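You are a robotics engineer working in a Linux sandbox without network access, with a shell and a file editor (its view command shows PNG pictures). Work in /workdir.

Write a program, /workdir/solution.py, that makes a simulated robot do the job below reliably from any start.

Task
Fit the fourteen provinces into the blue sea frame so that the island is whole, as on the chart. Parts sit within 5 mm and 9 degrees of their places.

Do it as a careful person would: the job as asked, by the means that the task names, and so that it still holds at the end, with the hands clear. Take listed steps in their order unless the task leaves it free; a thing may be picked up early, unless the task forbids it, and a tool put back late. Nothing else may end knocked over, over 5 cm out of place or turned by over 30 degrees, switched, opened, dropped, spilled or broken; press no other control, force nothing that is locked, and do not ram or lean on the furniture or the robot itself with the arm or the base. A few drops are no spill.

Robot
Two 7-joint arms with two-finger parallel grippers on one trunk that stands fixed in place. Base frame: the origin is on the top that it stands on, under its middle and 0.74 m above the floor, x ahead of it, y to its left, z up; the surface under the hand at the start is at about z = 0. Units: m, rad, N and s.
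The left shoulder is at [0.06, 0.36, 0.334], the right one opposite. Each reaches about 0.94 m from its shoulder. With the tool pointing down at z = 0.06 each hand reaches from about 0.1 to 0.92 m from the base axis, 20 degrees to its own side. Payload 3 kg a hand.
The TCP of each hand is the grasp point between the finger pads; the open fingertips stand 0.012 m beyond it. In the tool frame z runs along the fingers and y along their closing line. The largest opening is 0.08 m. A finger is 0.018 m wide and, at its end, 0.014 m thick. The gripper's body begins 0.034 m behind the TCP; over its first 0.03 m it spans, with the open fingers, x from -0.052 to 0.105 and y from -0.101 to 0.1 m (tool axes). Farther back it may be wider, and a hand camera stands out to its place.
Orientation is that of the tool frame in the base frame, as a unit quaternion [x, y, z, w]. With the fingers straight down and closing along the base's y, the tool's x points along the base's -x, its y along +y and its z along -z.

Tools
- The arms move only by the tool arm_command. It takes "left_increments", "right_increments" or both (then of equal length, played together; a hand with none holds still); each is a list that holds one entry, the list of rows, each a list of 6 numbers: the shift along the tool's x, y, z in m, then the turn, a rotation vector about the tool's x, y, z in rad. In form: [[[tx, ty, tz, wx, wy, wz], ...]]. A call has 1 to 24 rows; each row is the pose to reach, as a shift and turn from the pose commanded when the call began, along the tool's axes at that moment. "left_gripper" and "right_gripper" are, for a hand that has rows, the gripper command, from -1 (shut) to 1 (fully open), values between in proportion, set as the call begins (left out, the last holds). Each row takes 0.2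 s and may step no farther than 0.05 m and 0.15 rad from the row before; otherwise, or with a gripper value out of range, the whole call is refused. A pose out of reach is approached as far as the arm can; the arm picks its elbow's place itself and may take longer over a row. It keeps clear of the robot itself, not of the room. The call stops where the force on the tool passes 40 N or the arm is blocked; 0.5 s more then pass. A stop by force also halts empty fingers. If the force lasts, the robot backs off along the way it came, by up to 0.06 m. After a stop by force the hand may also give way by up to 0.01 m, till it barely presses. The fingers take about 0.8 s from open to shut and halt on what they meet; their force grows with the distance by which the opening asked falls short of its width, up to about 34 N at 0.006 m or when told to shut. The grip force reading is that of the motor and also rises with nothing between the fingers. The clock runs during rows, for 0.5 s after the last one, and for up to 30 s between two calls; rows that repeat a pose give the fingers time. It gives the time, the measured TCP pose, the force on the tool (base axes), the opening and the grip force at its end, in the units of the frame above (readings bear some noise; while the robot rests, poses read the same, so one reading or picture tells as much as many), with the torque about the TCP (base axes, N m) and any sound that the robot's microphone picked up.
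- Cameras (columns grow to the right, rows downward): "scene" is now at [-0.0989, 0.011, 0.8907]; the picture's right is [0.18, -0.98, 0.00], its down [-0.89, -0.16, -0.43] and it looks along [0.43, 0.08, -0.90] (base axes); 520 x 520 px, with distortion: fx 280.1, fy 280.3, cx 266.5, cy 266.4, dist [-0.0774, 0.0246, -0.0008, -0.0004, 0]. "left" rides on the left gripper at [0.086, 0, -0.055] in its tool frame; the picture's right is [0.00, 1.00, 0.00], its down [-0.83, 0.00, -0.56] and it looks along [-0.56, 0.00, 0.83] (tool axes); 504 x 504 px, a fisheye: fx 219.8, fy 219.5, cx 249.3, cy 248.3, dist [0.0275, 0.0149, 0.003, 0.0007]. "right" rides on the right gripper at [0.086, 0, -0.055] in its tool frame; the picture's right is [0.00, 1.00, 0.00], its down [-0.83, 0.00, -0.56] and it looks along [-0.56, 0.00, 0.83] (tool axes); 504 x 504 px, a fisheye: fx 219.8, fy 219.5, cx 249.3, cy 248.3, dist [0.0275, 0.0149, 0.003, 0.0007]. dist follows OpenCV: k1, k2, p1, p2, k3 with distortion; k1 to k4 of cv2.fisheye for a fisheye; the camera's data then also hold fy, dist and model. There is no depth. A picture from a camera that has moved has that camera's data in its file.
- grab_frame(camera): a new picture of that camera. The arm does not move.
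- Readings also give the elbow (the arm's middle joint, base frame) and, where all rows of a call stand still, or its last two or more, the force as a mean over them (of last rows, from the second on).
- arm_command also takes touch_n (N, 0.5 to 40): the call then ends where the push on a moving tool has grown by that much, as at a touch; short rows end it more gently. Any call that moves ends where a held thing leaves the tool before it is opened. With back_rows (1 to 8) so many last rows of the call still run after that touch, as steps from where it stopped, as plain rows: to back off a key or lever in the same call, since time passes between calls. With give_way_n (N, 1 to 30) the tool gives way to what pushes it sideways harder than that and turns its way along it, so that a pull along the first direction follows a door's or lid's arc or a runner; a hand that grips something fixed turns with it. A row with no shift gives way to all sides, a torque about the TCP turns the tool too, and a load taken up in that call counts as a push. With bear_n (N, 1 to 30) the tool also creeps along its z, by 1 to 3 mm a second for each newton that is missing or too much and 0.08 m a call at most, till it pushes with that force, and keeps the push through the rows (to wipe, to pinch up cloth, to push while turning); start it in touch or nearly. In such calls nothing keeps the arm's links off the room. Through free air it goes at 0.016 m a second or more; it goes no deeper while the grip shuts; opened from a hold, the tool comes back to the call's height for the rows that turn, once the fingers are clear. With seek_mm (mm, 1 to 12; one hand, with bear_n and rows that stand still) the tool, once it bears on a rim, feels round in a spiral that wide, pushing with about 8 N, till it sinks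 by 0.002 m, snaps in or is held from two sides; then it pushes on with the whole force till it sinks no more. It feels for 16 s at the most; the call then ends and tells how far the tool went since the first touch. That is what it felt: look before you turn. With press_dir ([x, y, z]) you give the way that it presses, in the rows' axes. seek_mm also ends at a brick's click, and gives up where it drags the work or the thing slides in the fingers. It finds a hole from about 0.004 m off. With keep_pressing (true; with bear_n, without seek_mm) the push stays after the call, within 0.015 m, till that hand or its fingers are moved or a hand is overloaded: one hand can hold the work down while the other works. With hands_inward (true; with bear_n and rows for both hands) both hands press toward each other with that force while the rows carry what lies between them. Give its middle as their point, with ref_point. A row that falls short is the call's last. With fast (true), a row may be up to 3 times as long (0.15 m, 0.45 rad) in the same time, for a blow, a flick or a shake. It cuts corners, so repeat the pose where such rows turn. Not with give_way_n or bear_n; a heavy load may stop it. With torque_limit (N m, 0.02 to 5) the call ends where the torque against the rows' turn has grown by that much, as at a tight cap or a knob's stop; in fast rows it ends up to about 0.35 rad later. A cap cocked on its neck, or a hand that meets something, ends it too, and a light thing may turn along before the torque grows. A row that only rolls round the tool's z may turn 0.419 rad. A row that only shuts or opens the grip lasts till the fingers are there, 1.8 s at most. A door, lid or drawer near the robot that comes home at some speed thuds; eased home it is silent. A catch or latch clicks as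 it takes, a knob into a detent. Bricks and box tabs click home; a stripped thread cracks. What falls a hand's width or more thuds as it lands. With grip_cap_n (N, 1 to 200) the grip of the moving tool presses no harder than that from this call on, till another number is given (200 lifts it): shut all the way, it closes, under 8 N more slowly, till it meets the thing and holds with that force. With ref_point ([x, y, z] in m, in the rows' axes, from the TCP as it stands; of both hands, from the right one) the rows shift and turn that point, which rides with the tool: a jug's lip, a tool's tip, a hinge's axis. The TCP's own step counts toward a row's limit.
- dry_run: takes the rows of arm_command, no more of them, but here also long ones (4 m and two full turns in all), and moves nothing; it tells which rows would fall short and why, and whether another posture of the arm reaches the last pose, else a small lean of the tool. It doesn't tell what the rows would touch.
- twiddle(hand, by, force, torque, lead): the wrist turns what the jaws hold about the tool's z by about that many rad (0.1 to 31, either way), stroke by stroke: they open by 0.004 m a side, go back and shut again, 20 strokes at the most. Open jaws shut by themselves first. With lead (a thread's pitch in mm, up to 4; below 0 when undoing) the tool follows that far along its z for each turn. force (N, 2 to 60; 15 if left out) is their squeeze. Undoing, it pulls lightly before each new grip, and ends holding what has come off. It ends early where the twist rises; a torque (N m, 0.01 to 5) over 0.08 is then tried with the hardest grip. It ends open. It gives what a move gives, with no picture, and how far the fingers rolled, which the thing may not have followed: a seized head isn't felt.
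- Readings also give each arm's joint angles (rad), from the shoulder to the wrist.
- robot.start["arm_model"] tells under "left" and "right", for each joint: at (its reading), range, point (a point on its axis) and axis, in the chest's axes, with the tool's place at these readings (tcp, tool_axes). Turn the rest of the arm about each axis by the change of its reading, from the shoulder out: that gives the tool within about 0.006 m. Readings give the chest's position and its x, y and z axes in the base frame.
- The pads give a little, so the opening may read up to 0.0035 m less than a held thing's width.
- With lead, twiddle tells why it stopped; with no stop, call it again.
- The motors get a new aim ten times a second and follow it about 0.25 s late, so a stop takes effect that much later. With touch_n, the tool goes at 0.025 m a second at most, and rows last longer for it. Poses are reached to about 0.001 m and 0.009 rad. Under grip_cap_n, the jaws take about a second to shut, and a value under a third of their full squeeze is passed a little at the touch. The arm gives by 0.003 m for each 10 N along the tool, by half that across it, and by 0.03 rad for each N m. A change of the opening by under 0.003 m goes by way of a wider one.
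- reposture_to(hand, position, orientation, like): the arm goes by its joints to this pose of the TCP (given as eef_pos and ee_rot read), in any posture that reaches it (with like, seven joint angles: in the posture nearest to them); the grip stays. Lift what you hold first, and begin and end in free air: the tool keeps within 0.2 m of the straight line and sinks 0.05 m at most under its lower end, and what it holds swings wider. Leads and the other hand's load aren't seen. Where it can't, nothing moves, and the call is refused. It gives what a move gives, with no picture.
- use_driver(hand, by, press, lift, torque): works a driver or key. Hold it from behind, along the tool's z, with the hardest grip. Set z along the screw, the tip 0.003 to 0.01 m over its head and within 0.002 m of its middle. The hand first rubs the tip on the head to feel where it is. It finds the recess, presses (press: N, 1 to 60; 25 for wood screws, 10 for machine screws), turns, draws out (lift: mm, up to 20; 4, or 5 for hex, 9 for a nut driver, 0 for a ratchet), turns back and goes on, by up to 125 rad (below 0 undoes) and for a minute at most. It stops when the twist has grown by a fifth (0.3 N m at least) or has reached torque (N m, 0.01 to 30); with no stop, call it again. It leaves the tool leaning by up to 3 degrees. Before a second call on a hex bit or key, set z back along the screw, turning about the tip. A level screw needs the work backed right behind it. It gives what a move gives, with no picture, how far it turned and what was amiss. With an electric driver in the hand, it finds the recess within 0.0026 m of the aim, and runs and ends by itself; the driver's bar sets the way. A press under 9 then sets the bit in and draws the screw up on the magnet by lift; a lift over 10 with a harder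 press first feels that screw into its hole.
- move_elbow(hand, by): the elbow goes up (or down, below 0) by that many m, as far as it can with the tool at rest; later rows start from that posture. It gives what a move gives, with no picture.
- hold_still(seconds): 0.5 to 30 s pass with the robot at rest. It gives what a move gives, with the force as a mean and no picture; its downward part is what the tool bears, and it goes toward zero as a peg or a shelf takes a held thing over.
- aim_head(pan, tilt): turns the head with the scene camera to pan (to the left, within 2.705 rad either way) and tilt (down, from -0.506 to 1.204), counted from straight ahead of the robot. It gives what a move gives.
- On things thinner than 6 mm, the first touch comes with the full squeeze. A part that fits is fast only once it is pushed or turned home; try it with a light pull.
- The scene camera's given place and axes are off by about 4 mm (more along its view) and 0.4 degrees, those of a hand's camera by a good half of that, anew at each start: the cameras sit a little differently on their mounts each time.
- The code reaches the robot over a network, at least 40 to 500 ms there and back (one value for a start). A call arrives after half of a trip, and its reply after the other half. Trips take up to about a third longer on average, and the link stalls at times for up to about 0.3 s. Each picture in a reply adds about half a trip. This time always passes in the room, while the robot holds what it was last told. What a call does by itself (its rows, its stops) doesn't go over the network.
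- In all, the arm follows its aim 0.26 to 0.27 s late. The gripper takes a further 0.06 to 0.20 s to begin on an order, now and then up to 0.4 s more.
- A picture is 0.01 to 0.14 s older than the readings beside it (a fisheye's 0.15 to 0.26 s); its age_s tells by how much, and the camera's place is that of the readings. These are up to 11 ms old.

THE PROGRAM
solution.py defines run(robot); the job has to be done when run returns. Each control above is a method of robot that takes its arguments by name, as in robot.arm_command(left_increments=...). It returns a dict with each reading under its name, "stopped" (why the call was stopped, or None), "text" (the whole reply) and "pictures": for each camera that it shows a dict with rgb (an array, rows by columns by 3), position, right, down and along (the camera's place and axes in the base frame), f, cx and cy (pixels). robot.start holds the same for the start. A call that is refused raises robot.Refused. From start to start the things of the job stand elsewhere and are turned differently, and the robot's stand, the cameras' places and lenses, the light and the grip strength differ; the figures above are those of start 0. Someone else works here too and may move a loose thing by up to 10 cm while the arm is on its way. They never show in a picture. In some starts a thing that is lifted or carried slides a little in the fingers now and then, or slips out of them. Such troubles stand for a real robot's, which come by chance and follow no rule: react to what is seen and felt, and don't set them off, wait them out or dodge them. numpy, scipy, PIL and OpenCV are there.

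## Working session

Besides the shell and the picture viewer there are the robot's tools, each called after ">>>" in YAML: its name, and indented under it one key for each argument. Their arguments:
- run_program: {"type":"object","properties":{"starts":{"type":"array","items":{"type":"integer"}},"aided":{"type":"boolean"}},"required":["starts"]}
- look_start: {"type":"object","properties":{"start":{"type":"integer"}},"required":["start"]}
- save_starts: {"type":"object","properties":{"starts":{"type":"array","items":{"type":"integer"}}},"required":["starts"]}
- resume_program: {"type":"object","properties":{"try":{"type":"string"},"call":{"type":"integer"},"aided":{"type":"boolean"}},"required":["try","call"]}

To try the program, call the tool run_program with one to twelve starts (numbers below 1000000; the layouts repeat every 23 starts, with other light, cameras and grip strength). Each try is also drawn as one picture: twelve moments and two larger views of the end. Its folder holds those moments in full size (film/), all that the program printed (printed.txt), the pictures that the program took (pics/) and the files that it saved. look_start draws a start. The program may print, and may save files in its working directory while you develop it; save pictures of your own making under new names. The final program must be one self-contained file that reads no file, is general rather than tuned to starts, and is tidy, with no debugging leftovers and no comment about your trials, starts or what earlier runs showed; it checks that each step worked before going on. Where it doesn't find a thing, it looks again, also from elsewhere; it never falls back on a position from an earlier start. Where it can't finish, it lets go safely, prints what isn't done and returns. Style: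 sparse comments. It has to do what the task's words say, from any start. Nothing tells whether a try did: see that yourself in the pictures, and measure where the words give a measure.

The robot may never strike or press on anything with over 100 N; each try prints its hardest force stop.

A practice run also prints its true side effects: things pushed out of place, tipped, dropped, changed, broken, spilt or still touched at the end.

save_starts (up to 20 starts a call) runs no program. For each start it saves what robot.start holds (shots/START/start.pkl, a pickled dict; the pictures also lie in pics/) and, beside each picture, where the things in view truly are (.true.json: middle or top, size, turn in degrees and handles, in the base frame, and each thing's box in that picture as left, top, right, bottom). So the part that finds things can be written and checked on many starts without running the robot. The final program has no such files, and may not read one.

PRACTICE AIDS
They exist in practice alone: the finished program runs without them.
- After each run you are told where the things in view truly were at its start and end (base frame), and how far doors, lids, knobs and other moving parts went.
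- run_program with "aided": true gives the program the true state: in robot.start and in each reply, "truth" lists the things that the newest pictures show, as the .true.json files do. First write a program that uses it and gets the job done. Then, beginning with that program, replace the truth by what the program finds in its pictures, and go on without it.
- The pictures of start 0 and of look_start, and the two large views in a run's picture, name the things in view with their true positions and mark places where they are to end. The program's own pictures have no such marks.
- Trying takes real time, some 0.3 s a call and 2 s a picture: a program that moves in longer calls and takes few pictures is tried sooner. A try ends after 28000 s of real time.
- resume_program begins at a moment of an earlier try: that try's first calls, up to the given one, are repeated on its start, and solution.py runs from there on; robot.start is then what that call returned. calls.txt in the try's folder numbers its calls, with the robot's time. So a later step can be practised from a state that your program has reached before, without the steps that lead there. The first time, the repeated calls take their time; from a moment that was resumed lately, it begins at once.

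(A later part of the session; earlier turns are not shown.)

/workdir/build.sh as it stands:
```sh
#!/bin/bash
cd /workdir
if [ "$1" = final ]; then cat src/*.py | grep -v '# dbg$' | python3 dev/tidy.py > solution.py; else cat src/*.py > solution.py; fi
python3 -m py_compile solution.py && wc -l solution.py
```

```bash
cd /workdir && cat src/e_vision.py src/ez_tray.py
```

```text
def solve(residuals, spread, rounds=4):
    """Robust least squares on errors in pixels; each unknown is drawn toward zero within its spread."""
    spread = np.asarray(spread, float)
    x, free = np.zeros(len(spread)), np.flatnonzero(spread)
    for _ in range(rounds):
        r = residuals(x)
        J = np.array([(residuals(x + 1e-6 * e) - r) / 1e-6 for e in np.eye(len(x))[free]])
        w, pull = 1 / (0.3 ** 2 + r ** 2), 1 / spread[free] ** 2
        x[free] -= np.linalg.solve(J * w @ J.T + np.diag(pull), J @ (w * r) + pull * x[free])
    return x


def corners(tenths):
    return np.reshape(tenths, (-1, 2)) / 1e4


def grid(half, step):
    count = int(round(half / step))
    return np.arange(-count, count + 1) * step


def mask_of(polygons, xs, ys):
    image = np.zeros((len(ys), len(xs)), np.uint8)
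    cv2.fillPoly(image, [np.round(16 * (p - [xs[0], ys[0]]) / (xs[1] - xs[0])).astype(np.int32) for p in polygons],
                 1, shift=4)
    return image


class Shape:
    """A flat painted face; the paint lies to the left of its outlines."""

    def __init__(self, colour, outlines, step, band):
        self.colour, self.outlines, self.step = COLOURS.index(colour), outlines, step
        points, tangents = [], []
        for outline in outlines:
            for a, b in zip(outline, np.roll(outline, -1, 0)):
                count = max(1, int(np.linalg.norm(b - a) / step) - 1)
                points += [(a + b) / 2 + unit(b - a) * step * (k - (count - 1) / 2) for k in range(count)]
                tangents += [unit(b - a)] * count
        self.points, self.tangents = (np.c_[v, np.zeros(len(v))] for v in (points, tangents))
        self.half = np.ceil((np.abs(np.vstack(outlines)).max(0) + band) / step) * step
        fine = mask_of(outlines, *(grid(h, step / 4) for h in self.half))
        inside, outside = (cv2.distanceTransform(m, cv2.DIST_L2, 5)[::4, ::4] * step / 4 for m in (fine, 1 - fine))
        inside, outside = ((d > 0) & (d < band) for d in (inside, outside))
        self.template = np.float32(inside / inside.sum() - outside / outside.sum()) / 2


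class Piece(Shape):
    """Its pose is that of the foot of its knob, on the painted face; home and seat are in the frame's axes."""

    def __init__(self, name, knob, outline):
        super().__init__(name.split()[-1], [corners(outline) - corners(knob)], 0.0012, 0.0045)
        self.name, self.home = name, level(*corners(knob)[0], TRAY + PLATE - RIM, 0)
        self.pose, self.trust, self.seat, self.failed = None, 0, None, []


SEA = [FRAME_HALF * [[-1, -1], [1, -1], [1, 1], [-1, 1]], corners(COAST)]
FRAME = Shape('sea', SEA, 0.004, 0.012)
CHART = Shape('sea', [outline * CHART_SCALE for outline in SEA], 0.006, 0.018)
CHART_FACE = rigid(spin([1, 0, 0], CHART_LEAN), [0, 0, 0]) @ level(0, CHART_MIDDLE, 0, 0)


class View:
    """A picture of a hand's camera."""

    def __init__(self, picture, gap, tool):
        self.given = rigid(np.array([picture['right'], picture['down'], picture['along']]).T, picture['position'])
        self.focal, self.centre = np.array([picture['f'], picture['fy']]), np.array([picture['cx'], picture['cy']])
        self.bend, self.tool = np.r_[np.array(picture['dist'])[::-1], 1], tool
        self.correct(np.zeros(9))
        rgb = np.float32(picture['rgb'])
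        # The pictures' colour is less sharp than their brightness; edges are true only where both are alike.
        grey = cv2.cvtColor(rgb, cv2.COLOR_RGB2GRAY)
        self.rgb = rgb + (cv2.GaussianBlur(grey, (0, 0), 1.0) - grey)[..., None]
        self.clear = self.unhidden(gap)
        tint = np.log(np.maximum(self.rgb, 0) + 4)
        tint = tint[..., ::2] - tint[..., 1:2]
        wood = np.array([0.3, -0.48])
        for width in (0.25, 0.15, 0.1):
            like = self.clear & (np.linalg.norm(tint - wood, axis=-1) < width)
            if like.any():
                wood = np.median(tint[like], 0)
        self.wood = unit(np.exp([wood[0], 0, wood[1]]))
        self.labels = cdist((tint - wood).reshape(-1, 2), list(TINTS.values())).argmin(1).reshape(grey.shape)

    def correct(self, errors):
        """Allows for the errors of the mount (six), of the focal length and of the picture's centre."""
        self.errors, self.pose = errors, self.given @ nudge(errors[:6])
        self.eye = self.pose[:3, 3]
        return self

    def project(self, points):
        x, y, z = np.moveaxis((points - self.eye) @ self.pose[:3, :3], -1, 0)
        r = np.hypot(x, y) + 1e-9
        angle = np.minimum(np.arctan2(r, z), 1.6)
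        scale = angle * np.polyval(self.bend, angle ** 2) / r * (1 + self.errors[6])
        return np.stack([x * scale, y * scale], -1) * self.focal + self.centre + self.errors[7:]

    def unhidden(self, gap):
        """Where neither the lens's rim nor the hand is in the way."""
        height, width = self.rgb.shape[:2]
        y, x = np.mgrid[:height, :width] - self.centre[::-1, None, None]
        clear = np.uint8((np.hypot(x, y) < 0.485 * width) & (y < 142 - 0.0007 * x ** 2))
        for side in (1, -1):
            for half, inner, outer, ends in ((0.0105, -0.001, 0.0155, (0.013, -0.011)),
                                             (0.013, 0.004, 0.031, (-0.009, -0.04))):
                box = [(a, side * (gap / 2 + b), c) for a in (-half, half) for b in (inner, outer) for c in ends]
                cv2.fillConvexPoly(clear, cv2.convexHull(np.int32(self.project(apply(self.tool, np.array(box))))), 0)
        return cv2.erode(clear, np.ones((5, 5), np.uint8)) > 0

    def sample(self, image, px):
        return cv2.remap(np.float32(image), np.float32(px), None, cv2.INTER_LINEAR)

    def match(self, shape, planes, span):
        """The best fit of a shape's colour among poses, each shifted by up to span in its plane, and its score."""
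        paint = np.float32(np.where(self.labels == shape.colour, 1, -1) * self.clear)
        xs, ys = (grid(h + s, shape.step) for h, s in zip(shape.half, np.broadcast_to(span, 2)))
        flat = np.stack(np.meshgrid(xs, ys, [0.0]), -1)[:, :, 0]
        found, best = None, -1
        for T in planes:
            scores = cv2.matchTemplate(self.sample(paint, self.project(apply(T, flat))), shape.template, cv2.TM_CCORR)
            _, score, _, (i, j) = cv2.minMaxLoc(scores)
            if score > best:
                found, best = T @ level(xs[i] + shape.half[0], ys[j] + shape.half[1], 0, 0), score
        return found, best

    def edges(self, shape, T, reach):
        """Where the paint ends near the outline: its points, their pixels and normals, and how many are in sight."""
        px = self.project(apply(T, shape.points))
        along = unit(self.project(apply(T, shape.points + 1e-4 * shape.tangents)) - px)
        out = along[:, ::-1] * [-1, 1]
        seen = self.sample(self.clear, px[None])[0] > 0.99
        if isinstance(shape, Piece):
            ray = apply(inv(T), self.eye) - shape.points
            for height in np.linspace(0, KNOB, 5):
                seen &= np.linalg.norm((shape.points + ray * height / ray[:, 2:])[:, :2], axis=1) > KNOB_RADIUS + 0.002
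        steps = grid(reach + 4, 0.5)
        line = px[:, None] + out[:, None] * steps[:, None]
        tinge = sum(self.sample(self.rgb, line + k * along[:, None]) for k in (-1, 0, 1)) / 3
        tinge -= (tinge @ self.wood)[..., None] * self.wood
        red, blue = list(TINTS.values())[shape.colour]
        paint = self.wood * np.exp([red, 0, blue])
        amount = tinge @ unit(paint - (paint @ self.wood) * self.wood)
        # A river runs along the edge of a red province, and counts as its paint.
        if COLOURS[shape.colour] == 'red':
            amount = np.linalg.norm(tinge, axis=-1)
        at = np.argmax((amount[:, :-6] - amount[:, 6:])[:, 5:-5], 1) + 8
        near = np.arange(len(px))[:, None], at[:, None] + np.arange(-7, 8)
        high, low = amount[near][:, :3].mean(1), amount[near][:, -3:].mean(1)
        shift = 0.5 * ((amount[near][:, 3:-3] - low[:, None]) / np.maximum(high - low, 1e-6)[:, None] - 0.5).sum(1)
        good = seen & (np.abs(low) < 0.55 * high) & (high - low > 6) & (np.abs(shift) < 0.8)
        return shape.points[good], (px + out * (steps[at] + shift)[:, None])[good], out[good], seen.sum()

    def misfit(self, T, edges):
        return dot(self.project(apply(T, edges[0])) - edges[1], edges[2])

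    def spots(self, colour, height):
        """The middles of the patches of a colour that have about a piece's size, if they lie at that height."""
        xs = grid(min(1.5 * (self.eye[2] - height) + 0.1, 0.5), 0.003)
        flat = np.stack(np.meshgrid(xs + self.eye[0], xs + self.eye[1], [height]), -1)[:, :, 0]
        paint = self.sample((self.labels == colour) & self.clear, self.project(flat)) > 0.5
        _, _, stats, middles = cv2.connectedComponentsWithStats(cv2.dilate(np.uint8(paint), np.ones((2, 2), np.uint8)))
        return [flat[0, 0] + 0.003 * np.r_[m - 0.5, 0] for m, s in zip(middles, stats) if 100 < s[4] < 800]


FLAT, LOOSE = np.array([0.01, 0.01, 0, 0, 0, 0.2]), np.array([0.005, 0.005, 0.003, 0.1, 0.1, 0.1])


def fit(views, shape, T, spread=FLAT, axes=np.eye(4), reaches=(5, 3, 2)):
    """Refines a pose on the outline; also gives the share of the outline in sight that agrees with it."""
    def pose(y):
        return T @ axes @ nudge(y) @ inv(axes)
    x = np.zeros(6)
    for reach in reaches:
        found = [view.edges(shape, pose(x), reach) for view in views]

        def misfits(y):
            return np.concatenate([view.misfit(pose(y), edges) for view, edges in zip(views, found)])
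        x = solve(misfits, spread, 5)
    return pose(x), np.sum(np.abs(misfits(x)) < 0.6) / max(sum(edges[3] for edges in found), 40)


def turned(T, half, step):
    return [T @ level(0, 0, 0, angle) for angle in grid(half, step)]


def find_frame(view):
    T, score = view.match(FRAME, turned(level(*view.eye[:2], RIM, 0), np.pi, 0.15), 0.35)
    T, score = view.match(FRAME, turned(T, 0.12, 0.03), 0.02)
    return fit([view], FRAME, T)[0] if score > 0.6 else None


def find_chart(view):
    planes = [level(x, view.eye[1], 0, -np.pi / 2) @ CHART_FACE for x in np.arange(0.35, 0.75, 0.02)]
    T, score = view.match(CHART, planes, (0.4, 0))
    for scale in (1, 0.4):
        planes = [foot @ level(0, y, 0, 0) @ CHART_FACE for foot in turned(T @ inv(CHART_FACE), 0.12 * scale, 0.03 * scale)
                  for y in grid(0.012 * scale, 0.004 * scale)]
        T, score = view.match(CHART, planes, (0.018, 0))
    return T @ inv(CHART_FACE), score


def find_aslant(view, piece, T):
    """The pose of a piece near T that may lie on top of others, its score and its share."""
    ray, slopes = (view.eye - T[:3, 3]) / (view.eye[2] - T[2, 3]), np.arange(8) * np.pi / 4
    tilts = [np.eye(3)] + [spin([np.cos(a), np.sin(a), 0], tilt) for a in slopes for tilt in (0.2, 0.45)]
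    planes = [rigid(tilt @ spin(UP, yaw_of(T) + turn), T[:3, 3] + ray * (height - T[2, 3]))
              for height in PLATE + np.arange(4) * 0.009 for tilt in tilts for turn in grid(0.1, 0.1)]
    T, score = view.match(piece, planes, 0.015)
    T, share = fit([view], piece, T, LOOSE)
    return T, score, share


def recognise(view, kinds, spot):
    """Which of some pieces lies at a spot: the piece, its pose and the trust in both, 0 if it is none of them."""
    results = []
    for piece in kinds:
        T, score = view.match(piece, turned(level(*spot, 0), np.pi, 0.12), 0.012)
        results.append((score, piece, T))
    score, piece, T = max(results, key=lambda result: result[0])
    T, share = fit([view], piece, T)
    return piece, T, score * share if share > 0.65 and score > 0.42 else 0


def calibrate(views, T):
    """The errors of a camera, and the frame's pose, from several views of the frame."""
    x = np.zeros(15 + 6 * len(views))
    spread = [0.003] * 3 + [0.008] * 3 + [0.003, 0.5, 0.5, *FLAT] + ([3e-5] * 3 + [2e-4] * 3) * len(views)

    def corrected(y):
        return [view.correct(y[:9] + np.r_[own, 0, 0, 0]) for view, own in zip(views, y[15:].reshape(-1, 6))]
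    for reach in (8, 4, 2):
        found = [view.edges(FRAME, T @ nudge(x[9:15]), reach) for view in corrected(x)]
        x = solve(lambda y: np.concatenate([view.misfit(T @ nudge(y[9:15]), edges)
                                            for view, edges in zip(corrected(y), found)]), spread, 5)
    return x[:9], T @ nudge(x[9:15])


# In mm: the gap between painted faces as drawn, and where the wood touches; a turn counts at ARM from the knob.
DRAWN, TOUCHING, ARM = 1.6, 0.8, 30


class Tray:
    """The gaps between the provinces, and to the coast, as linear functions of their shifts from home."""

    def __init__(self, pieces):
        self.pieces = pieces
        knobs = [1000 * piece.home[:2, 3] for piece in pieces] + [np.zeros(2)]
        outlines = [1000 * piece.outlines[0] + knob for piece, knob in zip(pieces, knobs)] + [1000 * SEA[1]]
        gaps, rates = [], []
        for i, j in permutations(range(len(outlines)), 2):
            edge = np.roll(outlines[j], -1, 0) - outlines[j]
            reach = outlines[i][:, None] - outlines[j]
            along = np.clip(dot(reach, edge) / dot(edge, edge), 0, 1)
            across = reach - along[..., None] * edge
            gap = np.linalg.norm(across, axis=-1)
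            facing = (along > 0) & (along < 1) | (gap == gap.min(1, keepdims=True))
            for corner, side in zip(*np.nonzero(facing & (gap < 4))):
                rate, (nx, ny) = np.zeros((len(outlines), 3)), unit(across[corner, side])
                for k, sign in ((i, 1), (j, -1)):
                    x, y = (outlines[i][corner] - knobs[k]) / ARM
                    rate[k] = sign * np.array([nx, ny, x * ny - y * nx])
                gaps.append(gap[corner, side] if gap[corner, side] > 2 else DRAWN)
                rates.append(rate[:-1])
        self.gaps, self.rates = np.array(gaps), np.array(rates)

    def way_in(self, piece):
        """Where in the frame a piece goes down most freely, and where it then leaves most room for those to come."""
        waiting = sorted((k for k, p in enumerate(self.pieces) if p.seat is None), key=lambda k: self.pieces[k] is not piece)
        gaps = self.gaps.copy()
        for k, other in enumerate(self.pieces):
            if other.seat is not None:
                D = inv(other.home) @ other.seat
                gaps += self.rates[:, k] @ [1000 * D[0, 3], 1000 * D[1, 3], ARM * yaw_of(D)]
        open_ = self.rates[:, waiting].any((1, 2))
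        gaps, rates = gaps[open_], self.rates[open_][:, waiting]
        involved = rates.any(2)
        later = (involved & (np.cumsum(involved[:, ::-1], 1)[:, ::-1] == 1))[..., None]
        resting, entering = (np.hstack(pair).reshape(len(gaps), -1)
                             for pair in ((rates, 0 * rates), (rates * ~later, rates * later)))

        def cost(x):
            seats, entries = np.split(x, 2)
            risk = np.exp((TOUCHING - gaps - entering @ x) / 0.5)
            squeeze = np.maximum(TOUCHING - 0.2 - gaps - resting @ x, 0)
            pull = np.r_[0.03 * seats, 0.004 * entries]
            return (risk.sum() + 20 * squeeze @ squeeze + pull @ x,
                    -risk @ entering / 0.5 - 40 * squeeze @ resting + 2 * pull)
        limits = np.r_[[2.2, 2.2, 1.2] * len(waiting), [4.5, 4.5, 1.5] * len(waiting)]
        x = minimize(cost, 0 * limits, jac=True, bounds=np.c_[-limits, limits]).x
        self.play = (gaps + entering @ x)[later[:, 0, 0]].min() - TOUCHING  # dbg
        return [piece.home @ level(dx / 1000, dy / 1000, 0, turn / ARM) for dx, dy, turn in x.reshape(2, -1, 3)[::-1, 0]]
```

```bash
cd /workdir && cat src/f_hand.py src/fz_grips.py
```

```text
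PARK = np.array([-1.57, -0.4, 0, 2.3, 0, 1.24, 0])
CAMERA = np.array([0.086, 0, -0.055])
SWINGS = np.array([0, 0.12, -0.12, 0.35, -0.35, 0.7, -0.7, 1.1, -1.1, 1.6, -1.6, 2.2, -2.2, 2.7, -2.7, np.pi])


class Blocked(Exception):
    """A step did not go as it should."""


class Hand(Chain):
    """An arm with its gripper and camera; load is the pose of the held piece in the tool's axes."""

    def __init__(self, robot, side, room):
        super().__init__(robot.start['arm_model'][side], np.array(robot.start['chest position']), room)
        self.robot, self.side, self.mate = robot, side, None
        self.errors, self.calibrated, self.load = np.zeros(9), False, None
        self.rng = np.random.default_rng(0)
        self.read(robot.start)
        self.opening = self.gap

    def read(self, reply):
        self.q, self.force, self.torque, position = (np.array(reply[f'{self.side}_{name}'])
                                                     for name in ('joint angles', 'wrist_force', 'torque', 'eef_pos'))
        self.pose = rigid(Rotation.from_quat(reply[f'{self.side}_ee_rot']).as_matrix(), position)
        self.gap, self.stopped = reply[f'{self.side}_finger_gap'], reply.get('stopped')
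        self.reply = reply  # dbg
        if self.stopped and 'as was asked' not in self.stopped: note('STOP', self.side, self.pose[:3, 3], self.gap, self.stopped)  # dbg
        if 'sound' in reply.get('text', '') or 'heard' in reply.get('text', ''): note('SOUND', [l for l in reply['text'].split('\n') if 'sound' in l or 'heard' in l])  # dbg

    def holds(self):
        return self.load is not None and self.gap > 0.007

    def mind(self, q):
        """Keeps clear of the other arm in that posture."""
        self.others = np.vstack([MAST, np.c_[self.mate.balls(q), self.mate.radius]])

    def move(self, T, step=0.02, **options):
        """A straight move of the tool; returns whether it ran to its end."""
        D = inv(self.pose) @ T
        shift, turn = D[:3, 3], turn_of(D[:3, :3])
        count = min(int(max(np.linalg.norm(shift) / step, np.linalg.norm(turn) / 0.12)) + 1, 24)
        options[f'{self.side}_increments'] = [[(np.r_[shift, turn] * (k + 1) / count).tolist() for k in range(count)]]
        self.read(self.robot.arm_command(**options))
        return not self.stopped

    def fingers(self, opening):
        if opening != self.opening:
            self.opening = opening
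            self.move(self.pose, **{f'{self.side}_gripper': opening / 0.04 - 1})

    def rise(self, height):
        if self.pose[2, 3] < height:
            self.move(raised(self.pose, height - self.pose[2, 3]))

    def assume(self, q, T=None):
        """A move by the joints."""
        T = self.at(q) if T is None else T
        try:
            self.read(self.robot.reposture_to(hand=self.side, position=T[:3, 3].tolist(), like=q.tolist(),
                                              orientation=Rotation.from_matrix(T[:3, :3]).as_quat().tolist()))
        except self.robot.Refused as refusal:
            note('REFUSED', self.side, T[:3, 3], self.q, q, self.slack(np.array([self.q, q])), refusal)  # dbg
            raise Blocked(f'the {self.side} arm cannot get there: {refusal}')
        if np.abs(self.q - q).max() > 0.4: note('OTHER', self.side, q, self.q, self.slack(np.array([q, self.q])))  # dbg
        if self.stopped or apart(self.pose, T)[0] > 0.01:
            raise Blocked(f'the {self.side} arm did not arrive: {self.stopped}')

    def posture_at(self, T, least=-0.012):
        q = self.settle(self.q, T)
        if q is None or self.slack(q[None])[0] < least:
            raise Blocked(f'the {self.side} arm has no room')
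        return q

    def shift(self, T):
        """A short move by the joints, which is more exact than one by rows."""
        self.assume(self.posture_at(T), T)

    def put(self, T):
        """Brings the load to a pose close by; returns by how much it stays above it."""
        self.shift(T @ inv(self.load))
        return (self.pose @ self.load)[2, 3] - T[2, 3]

    def travel(self, goal):
        self.mind(self.mate.q)
        for _ in range(4):
            path = self.route(self.q, goal, self.load, self.rng)
            if path is None:
                break
            for k, q in enumerate(path, 1):
                before = self.q
                try:
                    self.assume(q)
                except Blocked:
                    if self.stopped and 'force' in self.stopped:
                        self.assume(before)
                    raise
                if k == len(path):
                    return
                if np.abs(self.q - q).max() > 0.25:
                    break
        raise Blocked(f'no clear way for the {self.side} arm')

    def park(self):
        if np.abs(self.q - PARK).max() > 0.3:
            self.travel(PARK)

    def look(self):
        self.read(self.robot.hold_still(seconds=0.5))
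        picture = self.robot.grab_frame(camera=self.side)['pictures'][self.side]
        LOG.append(dict(pic=picture, gap=self.gap, tool=self.pose, errors=self.errors, side=self.side, load=self.load, q=self.q, tag=TAG[0], frame=JOB[0].frame, clock=self.reply['clock']))  # dbg
        return View(picture, self.gap, self.pose).correct(self.errors)

    def choices(self, poses, floor=None, least=0.0):
        """For each pose of the tool, its clear postures and their costs."""
        poses = np.array(poses)
        q = self.postures(poses[:, :3, :3], poses[:, :3, 3], SWINGS).reshape(len(poses), -1, 7)
        owner, column = np.nonzero(~np.isnan(q[..., 0]))
        q = q[owner, column]
        slack = self.slack(q, floor) if len(q) else np.zeros(0)
        cost = (0.25 * np.abs(q[:, 2]) + 0.3 * np.abs(q[:, 4]) + 2 * np.maximum(0.5 - q[:, 5], 0)
                + 2 * np.maximum(0.7 - q[:, 3], 0) + 2.5 * np.exp(-np.maximum(slack, -0.01) / 0.008))
        return [(q[mine], cost[mine]) for mine in ((owner == k) & (slack > least) for k in range(len(poses)))]

    def effort(self, a, b):
        return np.abs(a - b) @ [0.3, 0.3, 0.3, 0.3, 0.3, 0.3, 0.12]

    def vantage(self, point, height, yaws):
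        """The best posture, and its cost, that has a point in the camera's view from about that height."""
        poses, extra = [], []
        for pull in (0, 0.1, 0.2):
            for yaw in yaws:
                R = hand_axes(yaw, 0.25)
                eye = (point + pull * unit((self.foot - point) * [1, 1, 0])
                       + (height + pull / 2) * (UP - 0.25 * spin(UP, yaw)[:, 0]))
                poses.append(rigid(R, eye - R @ CAMERA))
                extra.append(12 * pull)
        self.mind(PARK)
        options = [(c + e + self.effort(q, self.q), q)
                   for (qs, costs), e in zip(self.choices(poses, CRUISE_FLOOR, 0.006), extra) for q, c in zip(qs, costs)]
        return min(options, key=lambda option: option[0], default=(np.inf, None))


ALL_YAWS = np.arange(24) * np.pi / 12
FINGER_ROOM = 0.013
Grip = namedtuple('Grip', 'pose width cost')


def grip_at(yaw, lean, x, y, tips, width, cost):
    """A grip in a thing's axes; x and y count along the turned axes, tips is the height of the fingers' lowest edge."""
    height = tips + 0.012 * np.cos(lean) + 0.009 * abs(np.sin(lean))
    return Grip(rigid(hand_axes(yaw, lean), spin(UP, yaw) @ [x, y, height]), width, cost + 3 * abs(lean))


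def knob_grips(leans, out=0.0):
    """Out moves the tool toward the side to which it leans."""
    return [grip_at(yaw, lean, out * np.sign(lean), 0, 0.0025, 2 * KNOB_RADIUS, 150 * out)
            for yaw in ALL_YAWS for lean in leans]


def plate_grips(piece):
    """Grips across the plate, beside the knob, where its edges are parallel enough."""
    grips = []
    for yaw, out in product(ALL_YAWS, (0.008, 0.014, 0.02, 0.026)):
        x, y, _ = (piece.points @ spin(UP, yaw)).T
        halves = [y[np.abs(x + out + offset) < 0.0035] for offset in (-0.0055, 0.0015)]
        if min(map(len, halves)) > 4:
            ends = np.array([[half.min(), half.max()] for half in halves])
            low, high, taper = ends.min(), ends.max(), np.ptp(ends, axis=0).max()
            if taper < 0.0045 and 0.02 < high - low < 0.066:
                grips.append(grip_at(yaw, -0.35, -out, (low + high) / 2, 0.0017 - PLATE, high - low, 2 + 400 * taper))
    return grips


def rim_grips():
    """Grips on the frame's rim where it is narrowest."""
    grips = []
    for yaw in np.arange(4) * np.pi / 2:
        edge, coast = (outline @ spin(UP, yaw)[:2, :2] for outline in SEA)
        (x, inner), outer = coast[coast[:, 1].argmax()], edge[:, 1].max()
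        grips += [grip_at(yaw + turn, 0, sign * x, sign * (inner + outer) / 2, TRAY - RIM + 0.002, outer - inner, 0)
                  for turn, sign in ((0, 1), (np.pi, -1))]
    return grips


# Each set is tried unless an earlier one has given a plan below its cost.
EXACT_GRIPS = [(knob_grips([0]), 2.5), (knob_grips([-0.25, 0.3]), 4.5),
               (knob_grips([-0.25, 0.5, 0.7], 0.004), np.inf)]
```

```bash
cd /workdir && cat src/g_job.py
```

```text
HOVER, CARRY = 0.04, 0.05
Plan = namedtuple('Plan', 'cost hand grip over goal')


def carried(T):
    """A piece's pose at carrying height."""
    return level(*T[:2, 3], CARRY + PLATE, yaw_of(T))


def on_table(T):
    return T[2, 3] < PLATE + 0.001


class Job:
    def __init__(self, robot):
        self.room = Room()
        self.hands = [Hand(robot, side, self.room) for side in ('left', 'right')]
        self.hands[0].mate, self.hands[1].mate = self.hands[::-1]
        self.pieces = [Piece(*province) for province in PROVINCES]
        self.tray = Tray(self.pieces)
        self.frame, self.table, self.chart_score = None, None, 0.45
        self.rng = np.random.default_rng(0)

    def loose(self):
        return [piece for piece in self.pieces if piece.seat is None]

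    def on_frame(self, points, margin=0.0):
        return (np.abs(apply(inv(self.frame), points)[..., :2]) < FRAME_HALF + margin).all(-1)

    def knobs(self, but=None):
        poses = [p.pose if p.seat is None else self.frame @ p.seat for p in self.pieces if p is not but]
        return np.reshape([T[:3, 3] + (KNOB - 0.005) * T[:3, 2] for T in poses if T is not None], (-1, 3))

    def is_free(self, points, margin, but):
        """Whether points on the table are that far from the frame and from the other pieces."""
        near = cdist(points[:, :2], self.knobs(but)[:, :2]).min(1, initial=1)
        return ~self.on_frame(points, margin) & (near > margin + PIECE_RADIUS)

    # Seeing

    def look_at(self, point, height, yaws=ALL_YAWS[::2], hands=None):
        """A view of a point, or None if no arm gets there."""
        point = np.array([point[0], point[1], 0])
        options = [(*hand.vantage(point, height, yaws), hand) for hand in hands or self.hands]
        cost, q, hand = min(options, key=lambda option: option[0])
        if q is None:
            return None
        try:
            hand.mate.park()
            hand.travel(q)
        except Blocked as trouble:
            note('look_at blocked', trouble)  # dbg
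            return None
        return hand.look()

    def take_in(self, view):
        """Adds what a view shows of the chart, the frame and the loose pieces on the table."""
        if self.chart_score < 0.62:
            chart, score = find_chart(view)
            if score > self.chart_score:
                self.room.chart, self.chart_score = chart, score
                self.room.wall = chart[0, 3] + CHART_DEPTH + CHART_HALF_WIDTH * abs(chart[0, 0])
                note('chart', chart[:2, 3], np.degrees(yaw_of(chart)), score)  # dbg
        if self.frame is None:
            self.frame = find_frame(view)
            if self.frame is not None: note('frame', self.frame[:2, 3], np.degrees(yaw_of(self.frame)))  # dbg
        for colour in {piece.colour for piece in self.loose() if piece.trust < 0.55}:
            kinds = [piece for piece in self.pieces if piece.colour == colour]
            for spot in view.spots(colour, PLATE):
                if self.room.chart is not None and self.room.distance(spot) < 0:
                    continue
                if self.frame is not None and self.on_frame(spot):
                    continue
                piece, T, trust = recognise(view, kinds, spot)
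                if trust > piece.trust and piece.seat is None:
                    piece.pose, piece.trust = T, trust
                    note('  seen', piece.name, T[:2, 3], '%.0f %.2f' % (np.degrees(yaw_of(T)), trust))  # dbg

    def survey(self, wanted, yaws):
        """Looks over the table till the frame, the chart and the wanted pieces are known."""
        points = [(0.36, y) for y in (0.25, 0.52, 0.8, 0, -0.22, -0.45)]
        points += [(0.17, y) for y in (-0.55, -0.14, 0.14, 0.58, 0.85)] + [(0.55, y) for y in (0.8, 0.5, 0.2, -0.1, -0.4)]
        for point in points:
            if self.frame is not None and self.room.chart is not None and all(p.trust > 0.3 for p in wanted):
                return
            if self.frame is None or abs(point[1] - self.frame[1, 3]) < 0.6:
                TAG[0] = ('survey', point)  # dbg
                view = self.look_at(point, 0.4 if point[0] > 0.3 else 0.3, yaws)
                note('survey', point, None if view is None else view.eye)  # dbg
                if view:
                    self.take_in(view)

    def find_stray(self, view, piece):
        """Looks around a piece's last pose for it, also aslant or on top of others."""
        T, score = view.match(piece, turned(level(*piece.pose[:2, 3], RIM + 0.005, 0), np.pi, 0.12), 0.12)
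        T, score, share = find_aslant(view, piece, T)
        twin = min([apart(T, self.frame @ p.seat)[0] for p in self.pieces if p.colour == piece.colour and p.seat is not None] + [1])
        note('  stray', piece.name, T[:3, 3], 'tilt %.0f score %.2f share %.2f' % (np.degrees(tilt_of(T)), score, share))  # dbg
        if score > 0.45 and share > 0.3 and twin > 0.015 and self.room.distance(T[:3, 3]) > 0:
            piece.pose, piece.trust = T, 0.35

    def find(self, piece):
        """Looks for a piece near its last pose, then on the frame, then all over the table."""
        for spot in [T for T in (piece.pose, self.frame) if T is not None]:
            for side in (0, np.pi):
                TAG[0] = ('find', piece.name)  # dbg
                view = self.look_at(spot[:3, 3], 0.2, side + grid(1.2, 0.4))
                if view:
                    self.take_in(view)
                    if not piece.trust:
                        piece.pose = spot
                        self.find_stray(view, piece)
                if piece.trust:
                    return
        self.survey([piece], ALL_YAWS[::2])
        if not piece.trust:
            raise Blocked('it is not to be seen')

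    def calibrate(self, hand):
        TAG[0] = ('calib',)  # dbg
        views = [self.look_at(self.frame[:3, 3], 0.16, yaw + grid(0.6, 0.3), [hand]) for yaw in np.arange(-1, 3) * np.pi / 2]
        views = [view for view in views if view]
        if views:
            self.track_frame(views[0])
            hand.errors, self.frame = calibrate(views, self.frame)
            hand.calibrated = True
            note('calibrated', hand.side, len(views), hand.errors * 1000, self.frame[:2, 3], np.degrees(yaw_of(self.frame)))  # dbg

    def track_frame(self, view):
        """Updates the frame's pose; returns how far its corners have moved."""
        T, share = fit([view], FRAME, self.frame)
        if share < 0.5:
            other = view.match(FRAME, turned(self.frame, 0.8, 0.04), 0.13)[0]
            T, share = max((T, share), fit([view], FRAME, other), key=lambda result: result[1])
        if share < 0.25:
            raise Blocked('the frame is not in view')
        distance, turn = apart(T, self.frame)
        note('  frame share %.2f moved' % share, off(self.frame, T))  # dbg
        self.frame = T
        return distance + 0.17 * turn

    def locate(self, view, piece):
        """Updates a loose piece's pose from a near view; returns how far it has moved."""
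        T, score = view.match(piece, turned(level(*piece.pose[:2, 3], PLATE, yaw_of(piece.pose)), 0.12, 0.06), 0.02)
        T, share = fit([view], piece, T)
        found = score > 0.5 and share > 0.75 and not self.on_frame(T[:3, 3])
        if not found:
            T, score, share = find_aslant(view, piece, piece.pose)
            found = score > 0.45 and share > 0.3
        note('  locate %.2f %.2f' % (score, share), off(piece.pose, T), T[:3, 3])  # dbg
        if not found:
            piece.trust = 0
            self.take_in(view)
            raise Blocked('it is not where it was')
        (distance, turn), piece.pose = apart(T, piece.pose), T
        return distance + 0.04 * turn

    def measure_load(self, hand, view, piece):
        """Updates the held piece's pose in the fingers."""
        expected = hand.pose @ hand.load
        jaws = level(0, 0, 0.014, np.arctan2(-hand.load[1, 0], hand.load[1, 1]))
        slid, turning = [0.002, 0.002, 0.002, 0, 0.05, 0.05], [0.002, 0.002, 0, 0, 0, 0.05]
        T, share = fit([view], piece, expected, slid, jaws)
        if share < 0.6:
            other = view.match(piece, turned(expected, 0.6, 0.05), 0.008)[0]
            T, share = max((T, share), fit([view], piece, other, slid, jaws), key=lambda result: result[1])
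        D = inv(expected) @ T
        free = T  # dbg
        if abs(D[2, 3]) < 0.001 and tilt_of(D) < 0.045:
            T, share = fit([view], piece, expected @ level(*D[:2, 3], 0, yaw_of(D)), turning)
        note('  load %.2f gap %.4f' % (share, hand.gap), off(expected @ jaws, T @ jaws), off(expected @ jaws, free @ jaws))  # dbg
        if share < 0.3 or not hand.holds():
            raise Blocked('it is not in the fingers as it should be')
        hand.load = inv(hand.pose) @ T

    def watch(self, hand, piece):
        """Measures the frame and the held piece in one picture; returns how far the frame has moved."""
        view = hand.look()
        self.measure_load(hand, view, piece)
        return self.track_frame(view)

    def track_seats(self, view, near):
        """Updates the seats around a piece."""
        for piece in self.pieces:
            if piece.seat is not None and apart(piece.home, near.home)[0] < 0.08:
                T, share = fit([view], piece, self.frame @ piece.seat, [0.001, 0.001, 0, 0, 0, 0.02], reaches=(3, 2))
                note('    seat %-18s %.2f' % (piece.name, share), off(piece.home, piece.seat), off(piece.home, inv(self.frame) @ T))  # dbg
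                if share > 0.45 and apart(T, self.frame @ piece.seat)[0] < 0.0025:
                    piece.seat = inv(self.frame) @ T

    def inspect(self):
        """Looks at the island from two sides; a piece that is not flat in its place counts as loose again."""
        TAG[0] = ('inspect',)  # dbg
        hands = [hand for hand in self.hands if hand.calibrated]
        sights = []
        for side in (0, np.pi):
            view = self.look_at(self.frame[:3, 3], 0.22, side + grid(1.2, 0.3), hands)
            if view:
                self.track_frame(view)
                sights.append(view)
        for piece in [piece for piece in self.pieces if piece.seat is not None]:
            home = self.frame @ piece.home
            found = [view.match(piece, turned(home, 0.24, 0.04), 0.009) for view in sights]
            T, score = max(found, key=lambda result: result[1], default=(home, 1))
            T, share = fit(sights, piece, T, [0.002, 0.002, 0.003, 0, 0, 0.05]) if sights else (T, 1)
            D = inv(home) @ T
            note('inspect %-18s' % piece.name, np.array([f[1] for f in found]), '%.2f' % share, off(home, T), off(piece.home, piece.seat))  # dbg
            if score < 0.3 or np.hypot(*D[:2, 3]) > 0.0043 or abs(yaw_of(D)) > 0.13 or D[2, 3] > 0.004:
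                piece.pose, piece.trust, piece.seat = T, 0.35 * (score > 0.3), None

    # Planning

    def plans(self, start, goals, grips, hands, failed=()):
        """For each grip that brings a thing from start to one of the goals, the best way to do so."""
        for hand in hands:
            hand.mind(PARK)
            usable = [(grip, *first) for grip, first in zip(grips, hand.choices([start @ grip.pose for grip in grips]))
                      if len(first[0])] if grips else []
            for goal in goals if usable else []:
                lasts = hand.choices([goal @ grip.pose for grip, _, _ in usable])
                for (grip, first, first_cost), (last, last_cost) in zip(usable, lasts):
                    if len(last):
                        cost = ((first_cost + 0.3 * hand.effort(first, hand.q))[:, None] + last_cost
                                + hand.effort(first[:, None], last)).min(1)
                        doubt = sum(3 for other, pose in failed if other is hand and apart(pose, grip.pose)[1] < 0.4)
                        yield Plan(cost.min() + grip.cost + doubt, hand, grip, first[cost.argmin()], goal)

    def plan(self, start, goals, grip_sets, hands, failed=()):
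        """The best plan, with the posture that hovers over the start; None if there is none."""
        best = None
        for grips, good in grip_sets:
            for plan in sorted(self.plans(start, goals, grips, hands, failed), key=lambda plan: plan.cost)[:12]:
                over = plan.hand.settle(plan.over, raised(start @ plan.grip.pose, HOVER))
                if over is not None and plan.hand.slack(over[None])[0] > -0.002:
                    best = plan._replace(over=over) if best is None or plan.cost < best.cost else best
                    break
            if best and best.cost < good:
                break
        return best

    def free_spots(self, piece):
        """A few places in the open to set a piece down, among those where the pieces lay."""
        spots = np.array([(x, y, PLATE) for x in np.arange(0.1, 0.6, 0.02) for y in np.arange(-0.6, 1, 0.02)])
        spots = spots[self.is_free(spots, PIECE_RADIUS + 0.008, piece) & (self.table.find_simplex(spots[:, :2]) >= 0)]
        feet = cdist(spots, [hand.foot for hand in self.hands] + [np.zeros(3)])
        cost = (10 * np.maximum(0.26 - feet, 0).sum(1) + 10 * np.maximum(0.13 - self.room.distance(spots), 0)
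                + 5 * np.maximum(feet - 0.8, 0).sum(1) + np.linalg.norm(spots - self.frame[:3, 3], axis=1))
        chosen = []
        for spot in spots[np.argsort(cost)]:
            if len(chosen) < 3 and all(np.linalg.norm(spot - other) > 0.12 for other in chosen):
                chosen.append(spot)
        return [level(*spot, yaw_of(piece.pose) + turn) for spot in chosen for turn in np.arange(4) * np.pi / 2]

    def staging_plan(self, piece):
        """A plan to move a piece into the open, with whatever grip reaches it."""
        pinches = []
        for grip in plate_grips(piece) if on_table(piece.pose) else []:
            fingers = np.outer([-1, 1], [0, grip.width / 2 + FINGER_ROOM, 0])
            if self.is_free(apply(piece.pose @ grip.pose, fingers), 0.012, piece).all():
                pinches.append(grip)
        grip_sets = EXACT_GRIPS + [(knob_grips([-0.45], 0.005), 5), (pinches, np.inf)]
        return self.plan(piece.pose, self.free_spots(piece), [(grips, 5) for grips, _ in grip_sets], self.hands, piece.failed)

    # Handling

    def approach(self, plan):
        plan.hand.mate.park()
        plan.hand.fingers(plan.grip.width + FINGER_ROOM)
        plan.hand.travel(plan.over)

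    def grasp(self, hand, T, grip):
        """Goes down on a thing at pose T, and shuts the fingers."""
        goal = T @ grip.pose
        hand.posture_at(goal, -0.003)
        hand.shift(rigid(goal[:3, :3], goal[:3, 3] + 0.022 * T[:3, 2]))
        if not hand.move(rigid(goal[:3, :3], goal[:3, 3] + 0.004 * T[:3, 2]), touch_n=5):
            raise Blocked('the fingers met something')
        hand.shift(goal)
        before = hand.pose  # dbg
        hand.fingers(0)
        note('  grip', off(goal, before), off(goal, hand.pose), '%.4f of %.4f' % (hand.gap, grip.width))  # dbg
        if abs(hand.gap + 0.0015 - grip.width) > 0.002 + 0.1 * grip.width:
            raise Blocked('the fingers missed it')

    def release(self, hand):
        hand.load = None
        hand.fingers(min(max(hand.gap + 0.0015, 2 * KNOB_RADIUS) + FINGER_ROOM, 0.08))
        if TAG[0][0] == 'seated': TAG[0] = ('opened', TAG[0][1]); hand.look()  # dbg
        hand.rise(CARRY + 0.022)

    def pick(self, piece, plan):
        hand = plan.hand
        self.approach(plan)
        TAG[0] = ('hover', piece.name)  # dbg
        for _ in range(3):
            if self.locate(hand.look(), piece) < 0.006:
                break
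            hand.shift(raised(piece.pose @ plan.grip.pose, HOVER))
        self.grasp(hand, piece.pose, plan.grip)
        hand.load = inv(hand.pose) @ piece.pose
        hand.put(raised(piece.pose, 0.012))
        hand.put(carried(piece.pose))
        if not hand.holds():
            raise Blocked('it stayed behind')

    def carry(self, hand, goal):
        """Takes the load to carrying height over a pose."""
        hand.mind(hand.mate.q)
        (postures, costs), = hand.choices([goal @ inv(hand.load)], least=-0.004)
        for q in postures[np.argsort(costs + hand.effort(postures, hand.q))[:6]]:
            over = hand.settle(q, carried(goal) @ inv(hand.load))
            if over is not None and hand.slack(over[None])[0] > -0.006:
                return hand.travel(over)
        raise Blocked(f'the {hand.side} arm cannot take it there')

    def set_down(self, hand, piece):
        """Lowers the load till it touches, and lets go."""
        for _ in range(3):
            if not hand.move(raised(hand.pose, PLATE - 0.004 - (hand.pose @ hand.load)[2, 3]), 0.004, touch_n=3):
                break
        piece.pose, piece.trust = hand.pose @ hand.load, 0.5
        note('  set down', piece.pose[:3, 3])  # dbg
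        self.release(hand)

    def miss(self, hand, piece, force, torque):
        """The step in the piece's axes (x, y, turn) that takes it off the rim on which it bears."""
        lever = np.cross(UP, torque + np.cross([0, 0, 0.022], force)) / max(force[2], 3)
        spot = apply(inv(hand.load), hand.pose[:3, :3].T @ lever) * [1, 1, 0]
        k = np.argmax(unit(piece.points) @ spot)
        inward = np.cross(UP, piece.tangents[k])
        note('    bears at', spot[:2] * 1000, 'rim', piece.points[k, :2] * 1000, force, torque)  # dbg
        sure = min(np.linalg.norm(spot) / np.linalg.norm(piece.points[k]), 1)
        return 0.0007 * sure * np.r_[inward[:2], np.cross(piece.points[k], inward)[2] / 0.04 ** 2]

    def enter(self, hand, piece, entry):
        """Gets the piece down between its neighbours; where it lands on a rim, it is moved away from that."""
        offset = np.zeros(3)
        for attempt in range(12):
            aim = entry @ level(*offset[:2], 0, offset[2])
            hand.put(raised(self.frame @ aim, PLATE + 0.003))
            TAG[0] = ('low', piece.name)  # dbg
            if self.watch(hand, piece) > 0.01:
                raise Blocked('the frame has moved')
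            hand.put(raised(self.frame @ aim, PLATE + 0.001))
            force, torque = hand.force, hand.torque
            note('  above', off(self.frame @ entry, hand.pose @ hand.load))  # dbg
            if all(hand.put(raised(self.frame @ aim, height)) < 0.0014 for height in (PLATE - 0.0022, PLATE - 0.0042)):
                note('  IN after', attempt, off(self.frame @ entry, hand.pose @ hand.load), hand.force - force)  # dbg
                return
            note('  perched', off(self.frame @ entry, hand.pose @ hand.load))  # dbg
            D = inv(self.frame @ entry) @ hand.pose @ hand.load
            offset = (0.8 * np.r_[D[:2, 3], yaw_of(D)] + self.miss(hand, piece, hand.force - force, hand.torque - torque)
                      + self.rng.normal(0, [0.00015, 0.00015, 0.005]))
        raise Blocked('it does not go in')

    def insert(self, hand, piece):
        TAG[0] = ('over', piece.name)  # dbg
        for _ in range(3):
            self.carry(hand, self.frame @ piece.home)
            if self.watch(hand, piece) < 0.01:
                break
            self.room.knobs = self.knobs(piece)
        entry, seat = self.tray.way_in(piece)
        note('  play %.2f' % self.tray.play, off(piece.home, entry), off(piece.home, seat))  # dbg
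        self.enter(hand, piece, entry)
        hand.put(raised(self.frame @ seat, 0.002))
        note('  slid', off(self.frame @ seat, hand.pose @ hand.load), hand.force)  # dbg
        short = hand.put(raised(self.frame @ seat, -0.0007))
        note('  floor', off(self.frame @ seat, hand.pose @ hand.load), hand.force)  # dbg
        if short > 0.0037:
            raise Blocked('it does not go down')
        D = inv(self.frame) @ hand.pose @ hand.load
        piece.seat = level(*D[:2, 3], piece.home[2, 3], yaw_of(D))
        TAG[0] = ('seated', piece.name); hand.look()  # dbg
        self.release(hand)
        TAG[0] = ('placed', piece.name)  # dbg
        view = hand.look()
        self.track_frame(view)
        self.track_seats(view, piece)

    def bring(self, piece):
        """One go at a piece: into its place, or else into the open."""
        if not piece.trust:
            self.find(piece)
        self.room.knobs = self.knobs(piece)
        hands = [hand for hand in self.hands if hand.calibrated]
        direct = self.plan(piece.pose, [self.frame @ piece.home], EXACT_GRIPS, hands, piece.failed)
        plan = direct if direct and direct.cost < 7 else self.staging_plan(piece)
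        plan = min([p for p in (direct, plan) if p], key=lambda p: p.cost + 1.5 * (p is not direct), default=None)
        if plan is None:
            raise Blocked('it is out of reach')
        note('==', piece.name, plan.hand.side, 'direct' if plan is direct else plan.goal[:2, 3], '%.2f lean %.2f width %.3f' % (plan.cost, plan.grip.pose[2, 0], plan.grip.width), plan.over)  # dbg
        piece.failed.append((plan.hand, plan.grip.pose))
        self.pick(piece, plan)
        if plan is direct:
            self.insert(plan.hand, piece)
        else:
            self.carry(plan.hand, plan.goal)
            self.set_down(plan.hand, piece)
        piece.failed.clear()

    def recover(self, piece):
        """After a failed step, gets the hands free and clear."""
        for hand in self.hands:
            if hand.holds():
                hand.rise(hand.pose[2, 3] + CARRY + PLATE - (hand.pose @ hand.load)[2, 3])
                for spot in [piece.pose] * int(on_table(piece.pose)) + self.free_spots(piece):
                    with suppress(Blocked):
                        if hand.holds():
                            self.carry(hand, spot)
                        break
            if hand.holds():
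                self.set_down(hand, piece)
            elif hand.load is not None:
                piece.pose, piece.trust = level(*(hand.pose @ hand.load)[:2, 3], PLATE, 0), 0
            if hand.opening == 0:
                self.release(hand)
            hand.rise(CARRY + 0.022)

    def crowding(self, frame):
        """By how much the places in a frame are too near to the arms' feet or the mast."""
        places = apply(frame, np.array([piece.home[:3, 3] for piece in self.pieces]))
        return (np.array([0.17, 0.17, 0.12]) - cdist(places, [hand.foot for hand in self.hands] + [np.zeros(3)])).max()

    def free_frame(self):
        """Draws the frame a little toward the open, by its rim."""
        rim = np.c_[np.vstack([np.linspace(a, b, 15) for a, b in zip(SEA[0], np.roll(SEA[0], 1, 0))]), np.zeros(60)]

        def cost(T):
            pushed = np.maximum(PIECE_RADIUS - cdist(apply(T, rim), self.knobs()).min(0), 0).sum()
            return max(self.crowding(T), 0) + 0.3 * pushed + 0.1 * apart(T, self.frame)[0]
        goal = min((level(x, y, 0, 0) @ self.frame for x, y in product(grid(0.04, 0.005), repeat=2) if np.hypot(x, y) < 0.04), key=cost)
        self.room.knobs = self.knobs()
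        plan = self.plan(self.frame, [goal], [(rim_grips(), np.inf)], self.hands)
        note('free frame', self.crowding(self.frame), self.crowding(goal), goal[:2, 3] - self.frame[:2, 3], plan and (plan.hand.side, plan.cost, plan.grip.pose[:3, 3]))  # dbg
        if plan:
            self.approach(plan)
            TAG[0] = ('rim',)  # dbg
            self.track_frame(plan.hand.look())
            self.grasp(plan.hand, self.frame, plan.grip)
            plan.hand.move(goal @ plan.grip.pose, 0.005, touch_n=25)
            self.frame = goal
            self.release(plan.hand)
            self.track_frame(plan.hand.look())

    def prepare(self):
        for hand in self.hands:
            hand.fingers(2 * KNOB_RADIUS + FINGER_ROOM)
            hand.rise(0.36)
        for hand in self.hands:
            self.take_in(hand.look())
        self.survey(self.pieces, grid(0.5, 0.5))
        self.survey([], ALL_YAWS[::2])
        if self.frame is None or self.room.chart is None:
            raise Blocked('the frame and the chart are not both to be seen')
        things = np.vstack([self.knobs()[:, :2], apply(self.frame, np.c_[SEA[0], np.zeros(4)])[:, :2]])
        self.table = Delaunay(things)
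        self.room.span = things[:, 1].min() - 0.15, things[:, 1].max() + 0.15
        self.room.wall = max(self.room.wall, things[:, 0].max() + PIECE_RADIUS)
        for hand in sorted(self.hands, key=lambda hand: np.abs(hand.q - PARK).max() < 0.3):
            self.calibrate(hand)
        if self.crowding(self.frame) > 0.018:
            try:
                self.free_frame()
            except Blocked as trouble:
                note('BLOCKED', trouble)  # dbg
                self.recover(None)

    def work(self):
        self.prepare()
        for _ in range(3):
            for piece in self.loose():
                for _ in range(7):
                    try:
                        self.bring(piece)
                    except Blocked as trouble:
                        note('BLOCKED', trouble)  # dbg
                        self.recover(piece)
                    if piece.seat is not None:
                        break
            self.inspect()
            if not self.loose():
                break


def run(robot):
    job = Job(robot)
    CLOCK[:], JOB[:] = job.hands, [job]  # dbg
    try:
        job.work()
        for hand in job.hands:
            hand.park()
    except (Blocked, robot.Refused) as trouble:
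        print('Stopped:', trouble)
    finally:  # dbg
        pickle.dump(LOG, open('log.pkl', 'wb'))  # dbg
    for piece in job.loose():
        print(f'Not done: the {piece.name} province is not in its place.')
```

```bash
cd /workdir && ./build.sh && cat dev/t15.py dev/lib.py dev/truth.py && ls runs
```

```text
1337 solution.py
exec(open('/workdir/dev/t13.py').read().split("if __name__")[0])
class R: pass
for s in map(int,sys.argv[1:]):
    r=R(); r.start=pickle.load(open(f'shots/{s}/start.pkl','rb')); job=Job(r); CLOCK[:]=job.hands
    F,C,P=layout(s)
    if C is None: C=level(0.54,F[1,3],0,-np.pi/2)
    job.frame=F; job.room.chart=C; job.room.wall=C[0,3]+CHART_DEPTH+CHART_HALF_WIDTH*abs(C[0,0])
    for p in job.pieces: p.pose=P.get(p.name); p.trust=1
    things=np.vstack([job.knobs()[:,:2],apply(F,np.c_[SEA[0],np.zeros(4)])[:,:2]]); job.table=Delaunay(things)
    job.room.span=things[:,1].min()-.15,things[:,1].max()+.15; job.room.wall=max(job.room.wall,things[:,0].max()+PIECE_RADIUS)
    if s==11: job.frame=level(0,-.035,0,0)@F
    out=[];t=time.time()
    for h in job.hands: h.q=PARK.copy()
    for p in job.pieces:
        if p.pose is None: p.seat=p.home; continue
        job.room.knobs=job.knobs(p)
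        d=job.plan(p.pose,[job.frame@p.home],EXACT_GRIPS,job.hands)
        o='%s%.1f/%.1f'%(d.hand.side[0],d.cost,d.grip.pose[2,0]) if d else 'NONE'
        if not d or d.cost>7:
            g=job.staging_plan(p)
            o+='[%s r=%.3f %s]'%(p.name,min(np.linalg.norm(p.pose[:2,3]-h.foot[:2]) for h in job.hands),'%s%.1f/%.2f w%.3f %s'%(g.hand.side[0],g.cost,g.grip.pose[2,0],g.grip.width,g.goal[:2,3]) if g else 'NOSTAGE')
            if g:
                d2=job.plan(g.goal,[job.frame@p.home],EXACT_GRIPS,job.hands); o+='->%.1f'%d2.cost if d2 else '->NONE'
        out.append(o); p.seat=p.home
    print(s,'crowd %.3f'%job.crowding(F),'%.0fs'%(time.time()-t),' '.join(out),flush=True)
import sys,os,pickle,time; sys.path.insert(0,'/workdir/dev')
for _f in sorted(os.listdir('/workdir/src')):
    if _f.endswith('.py'): exec(compile(open('/workdir/src/'+_f).read(),_f,'exec'))
from truth import truth
np.set_printoptions(precision=4, suppress=True, linewidth=190)
PIECES=[Piece(*p) for p in PROVINCES]
def size_of(p): return np.ptp(p.outlines[0],axis=0)
def true_pose(x):
    p=min([p for p in PIECES if p.name.split()[-1]==x['name'].split()[0]],key=lambda p:np.abs(size_of(p)+.0008-x['size'][:2]).sum())
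    o=p.outlines[0]; mid=(o.max(0)+o.min(0))/2
    return p,level(*x['centre'][:2],x['centre'][2]-0.006,np.radians(x['yaw']))@level(-mid[0],-mid[1],0,0)
PAL=np.array([(150,110,60),(128,128,128),(0,200,255),(255,255,0),(0,160,0),(255,150,200),(255,120,0),(130,0,200),(255,0,0),(0,130,120)],np.uint8)
def show(v): return np.hstack([np.clip(v.rgb*(0.5+0.5*v.clear[...,None]),0,255).astype(np.uint8),PAL[v.labels]*v.clear[...,None]])
def draw(v,im,shape,T,k=1,col=(255,255,255)):
    for o in shape.outlines:
        P=np.vstack([np.linspace(a,b,6) for a,b in zip(o,np.roll(o,-1,0))])
        cv2.polylines(im,[np.int32(((v.project(apply(T,np.c_[P,0*P[:,0]]))+.5)*k-.5)*16)],True,col,1,cv2.LINE_AA,4)
def tool_of(r,side): return rigid(Rotation.from_quat(r[side+'_ee_rot']).as_matrix(),r[side+'_eef_pos'])
import json,numpy as np
def truth(s):
    T={}
    for c in ['scene','left','right']:
        for x in json.load(open(f'/workdir/shots/{s%23}/pics/000_{c}.true.json'))['things']:
            T[(x['name'],tuple(x['size']))]=x
    return list(T.values())
003_start11
004_start0
005_start0
006_start0
007_start14
008_start14
009_start0
010_start0
011_start0
```

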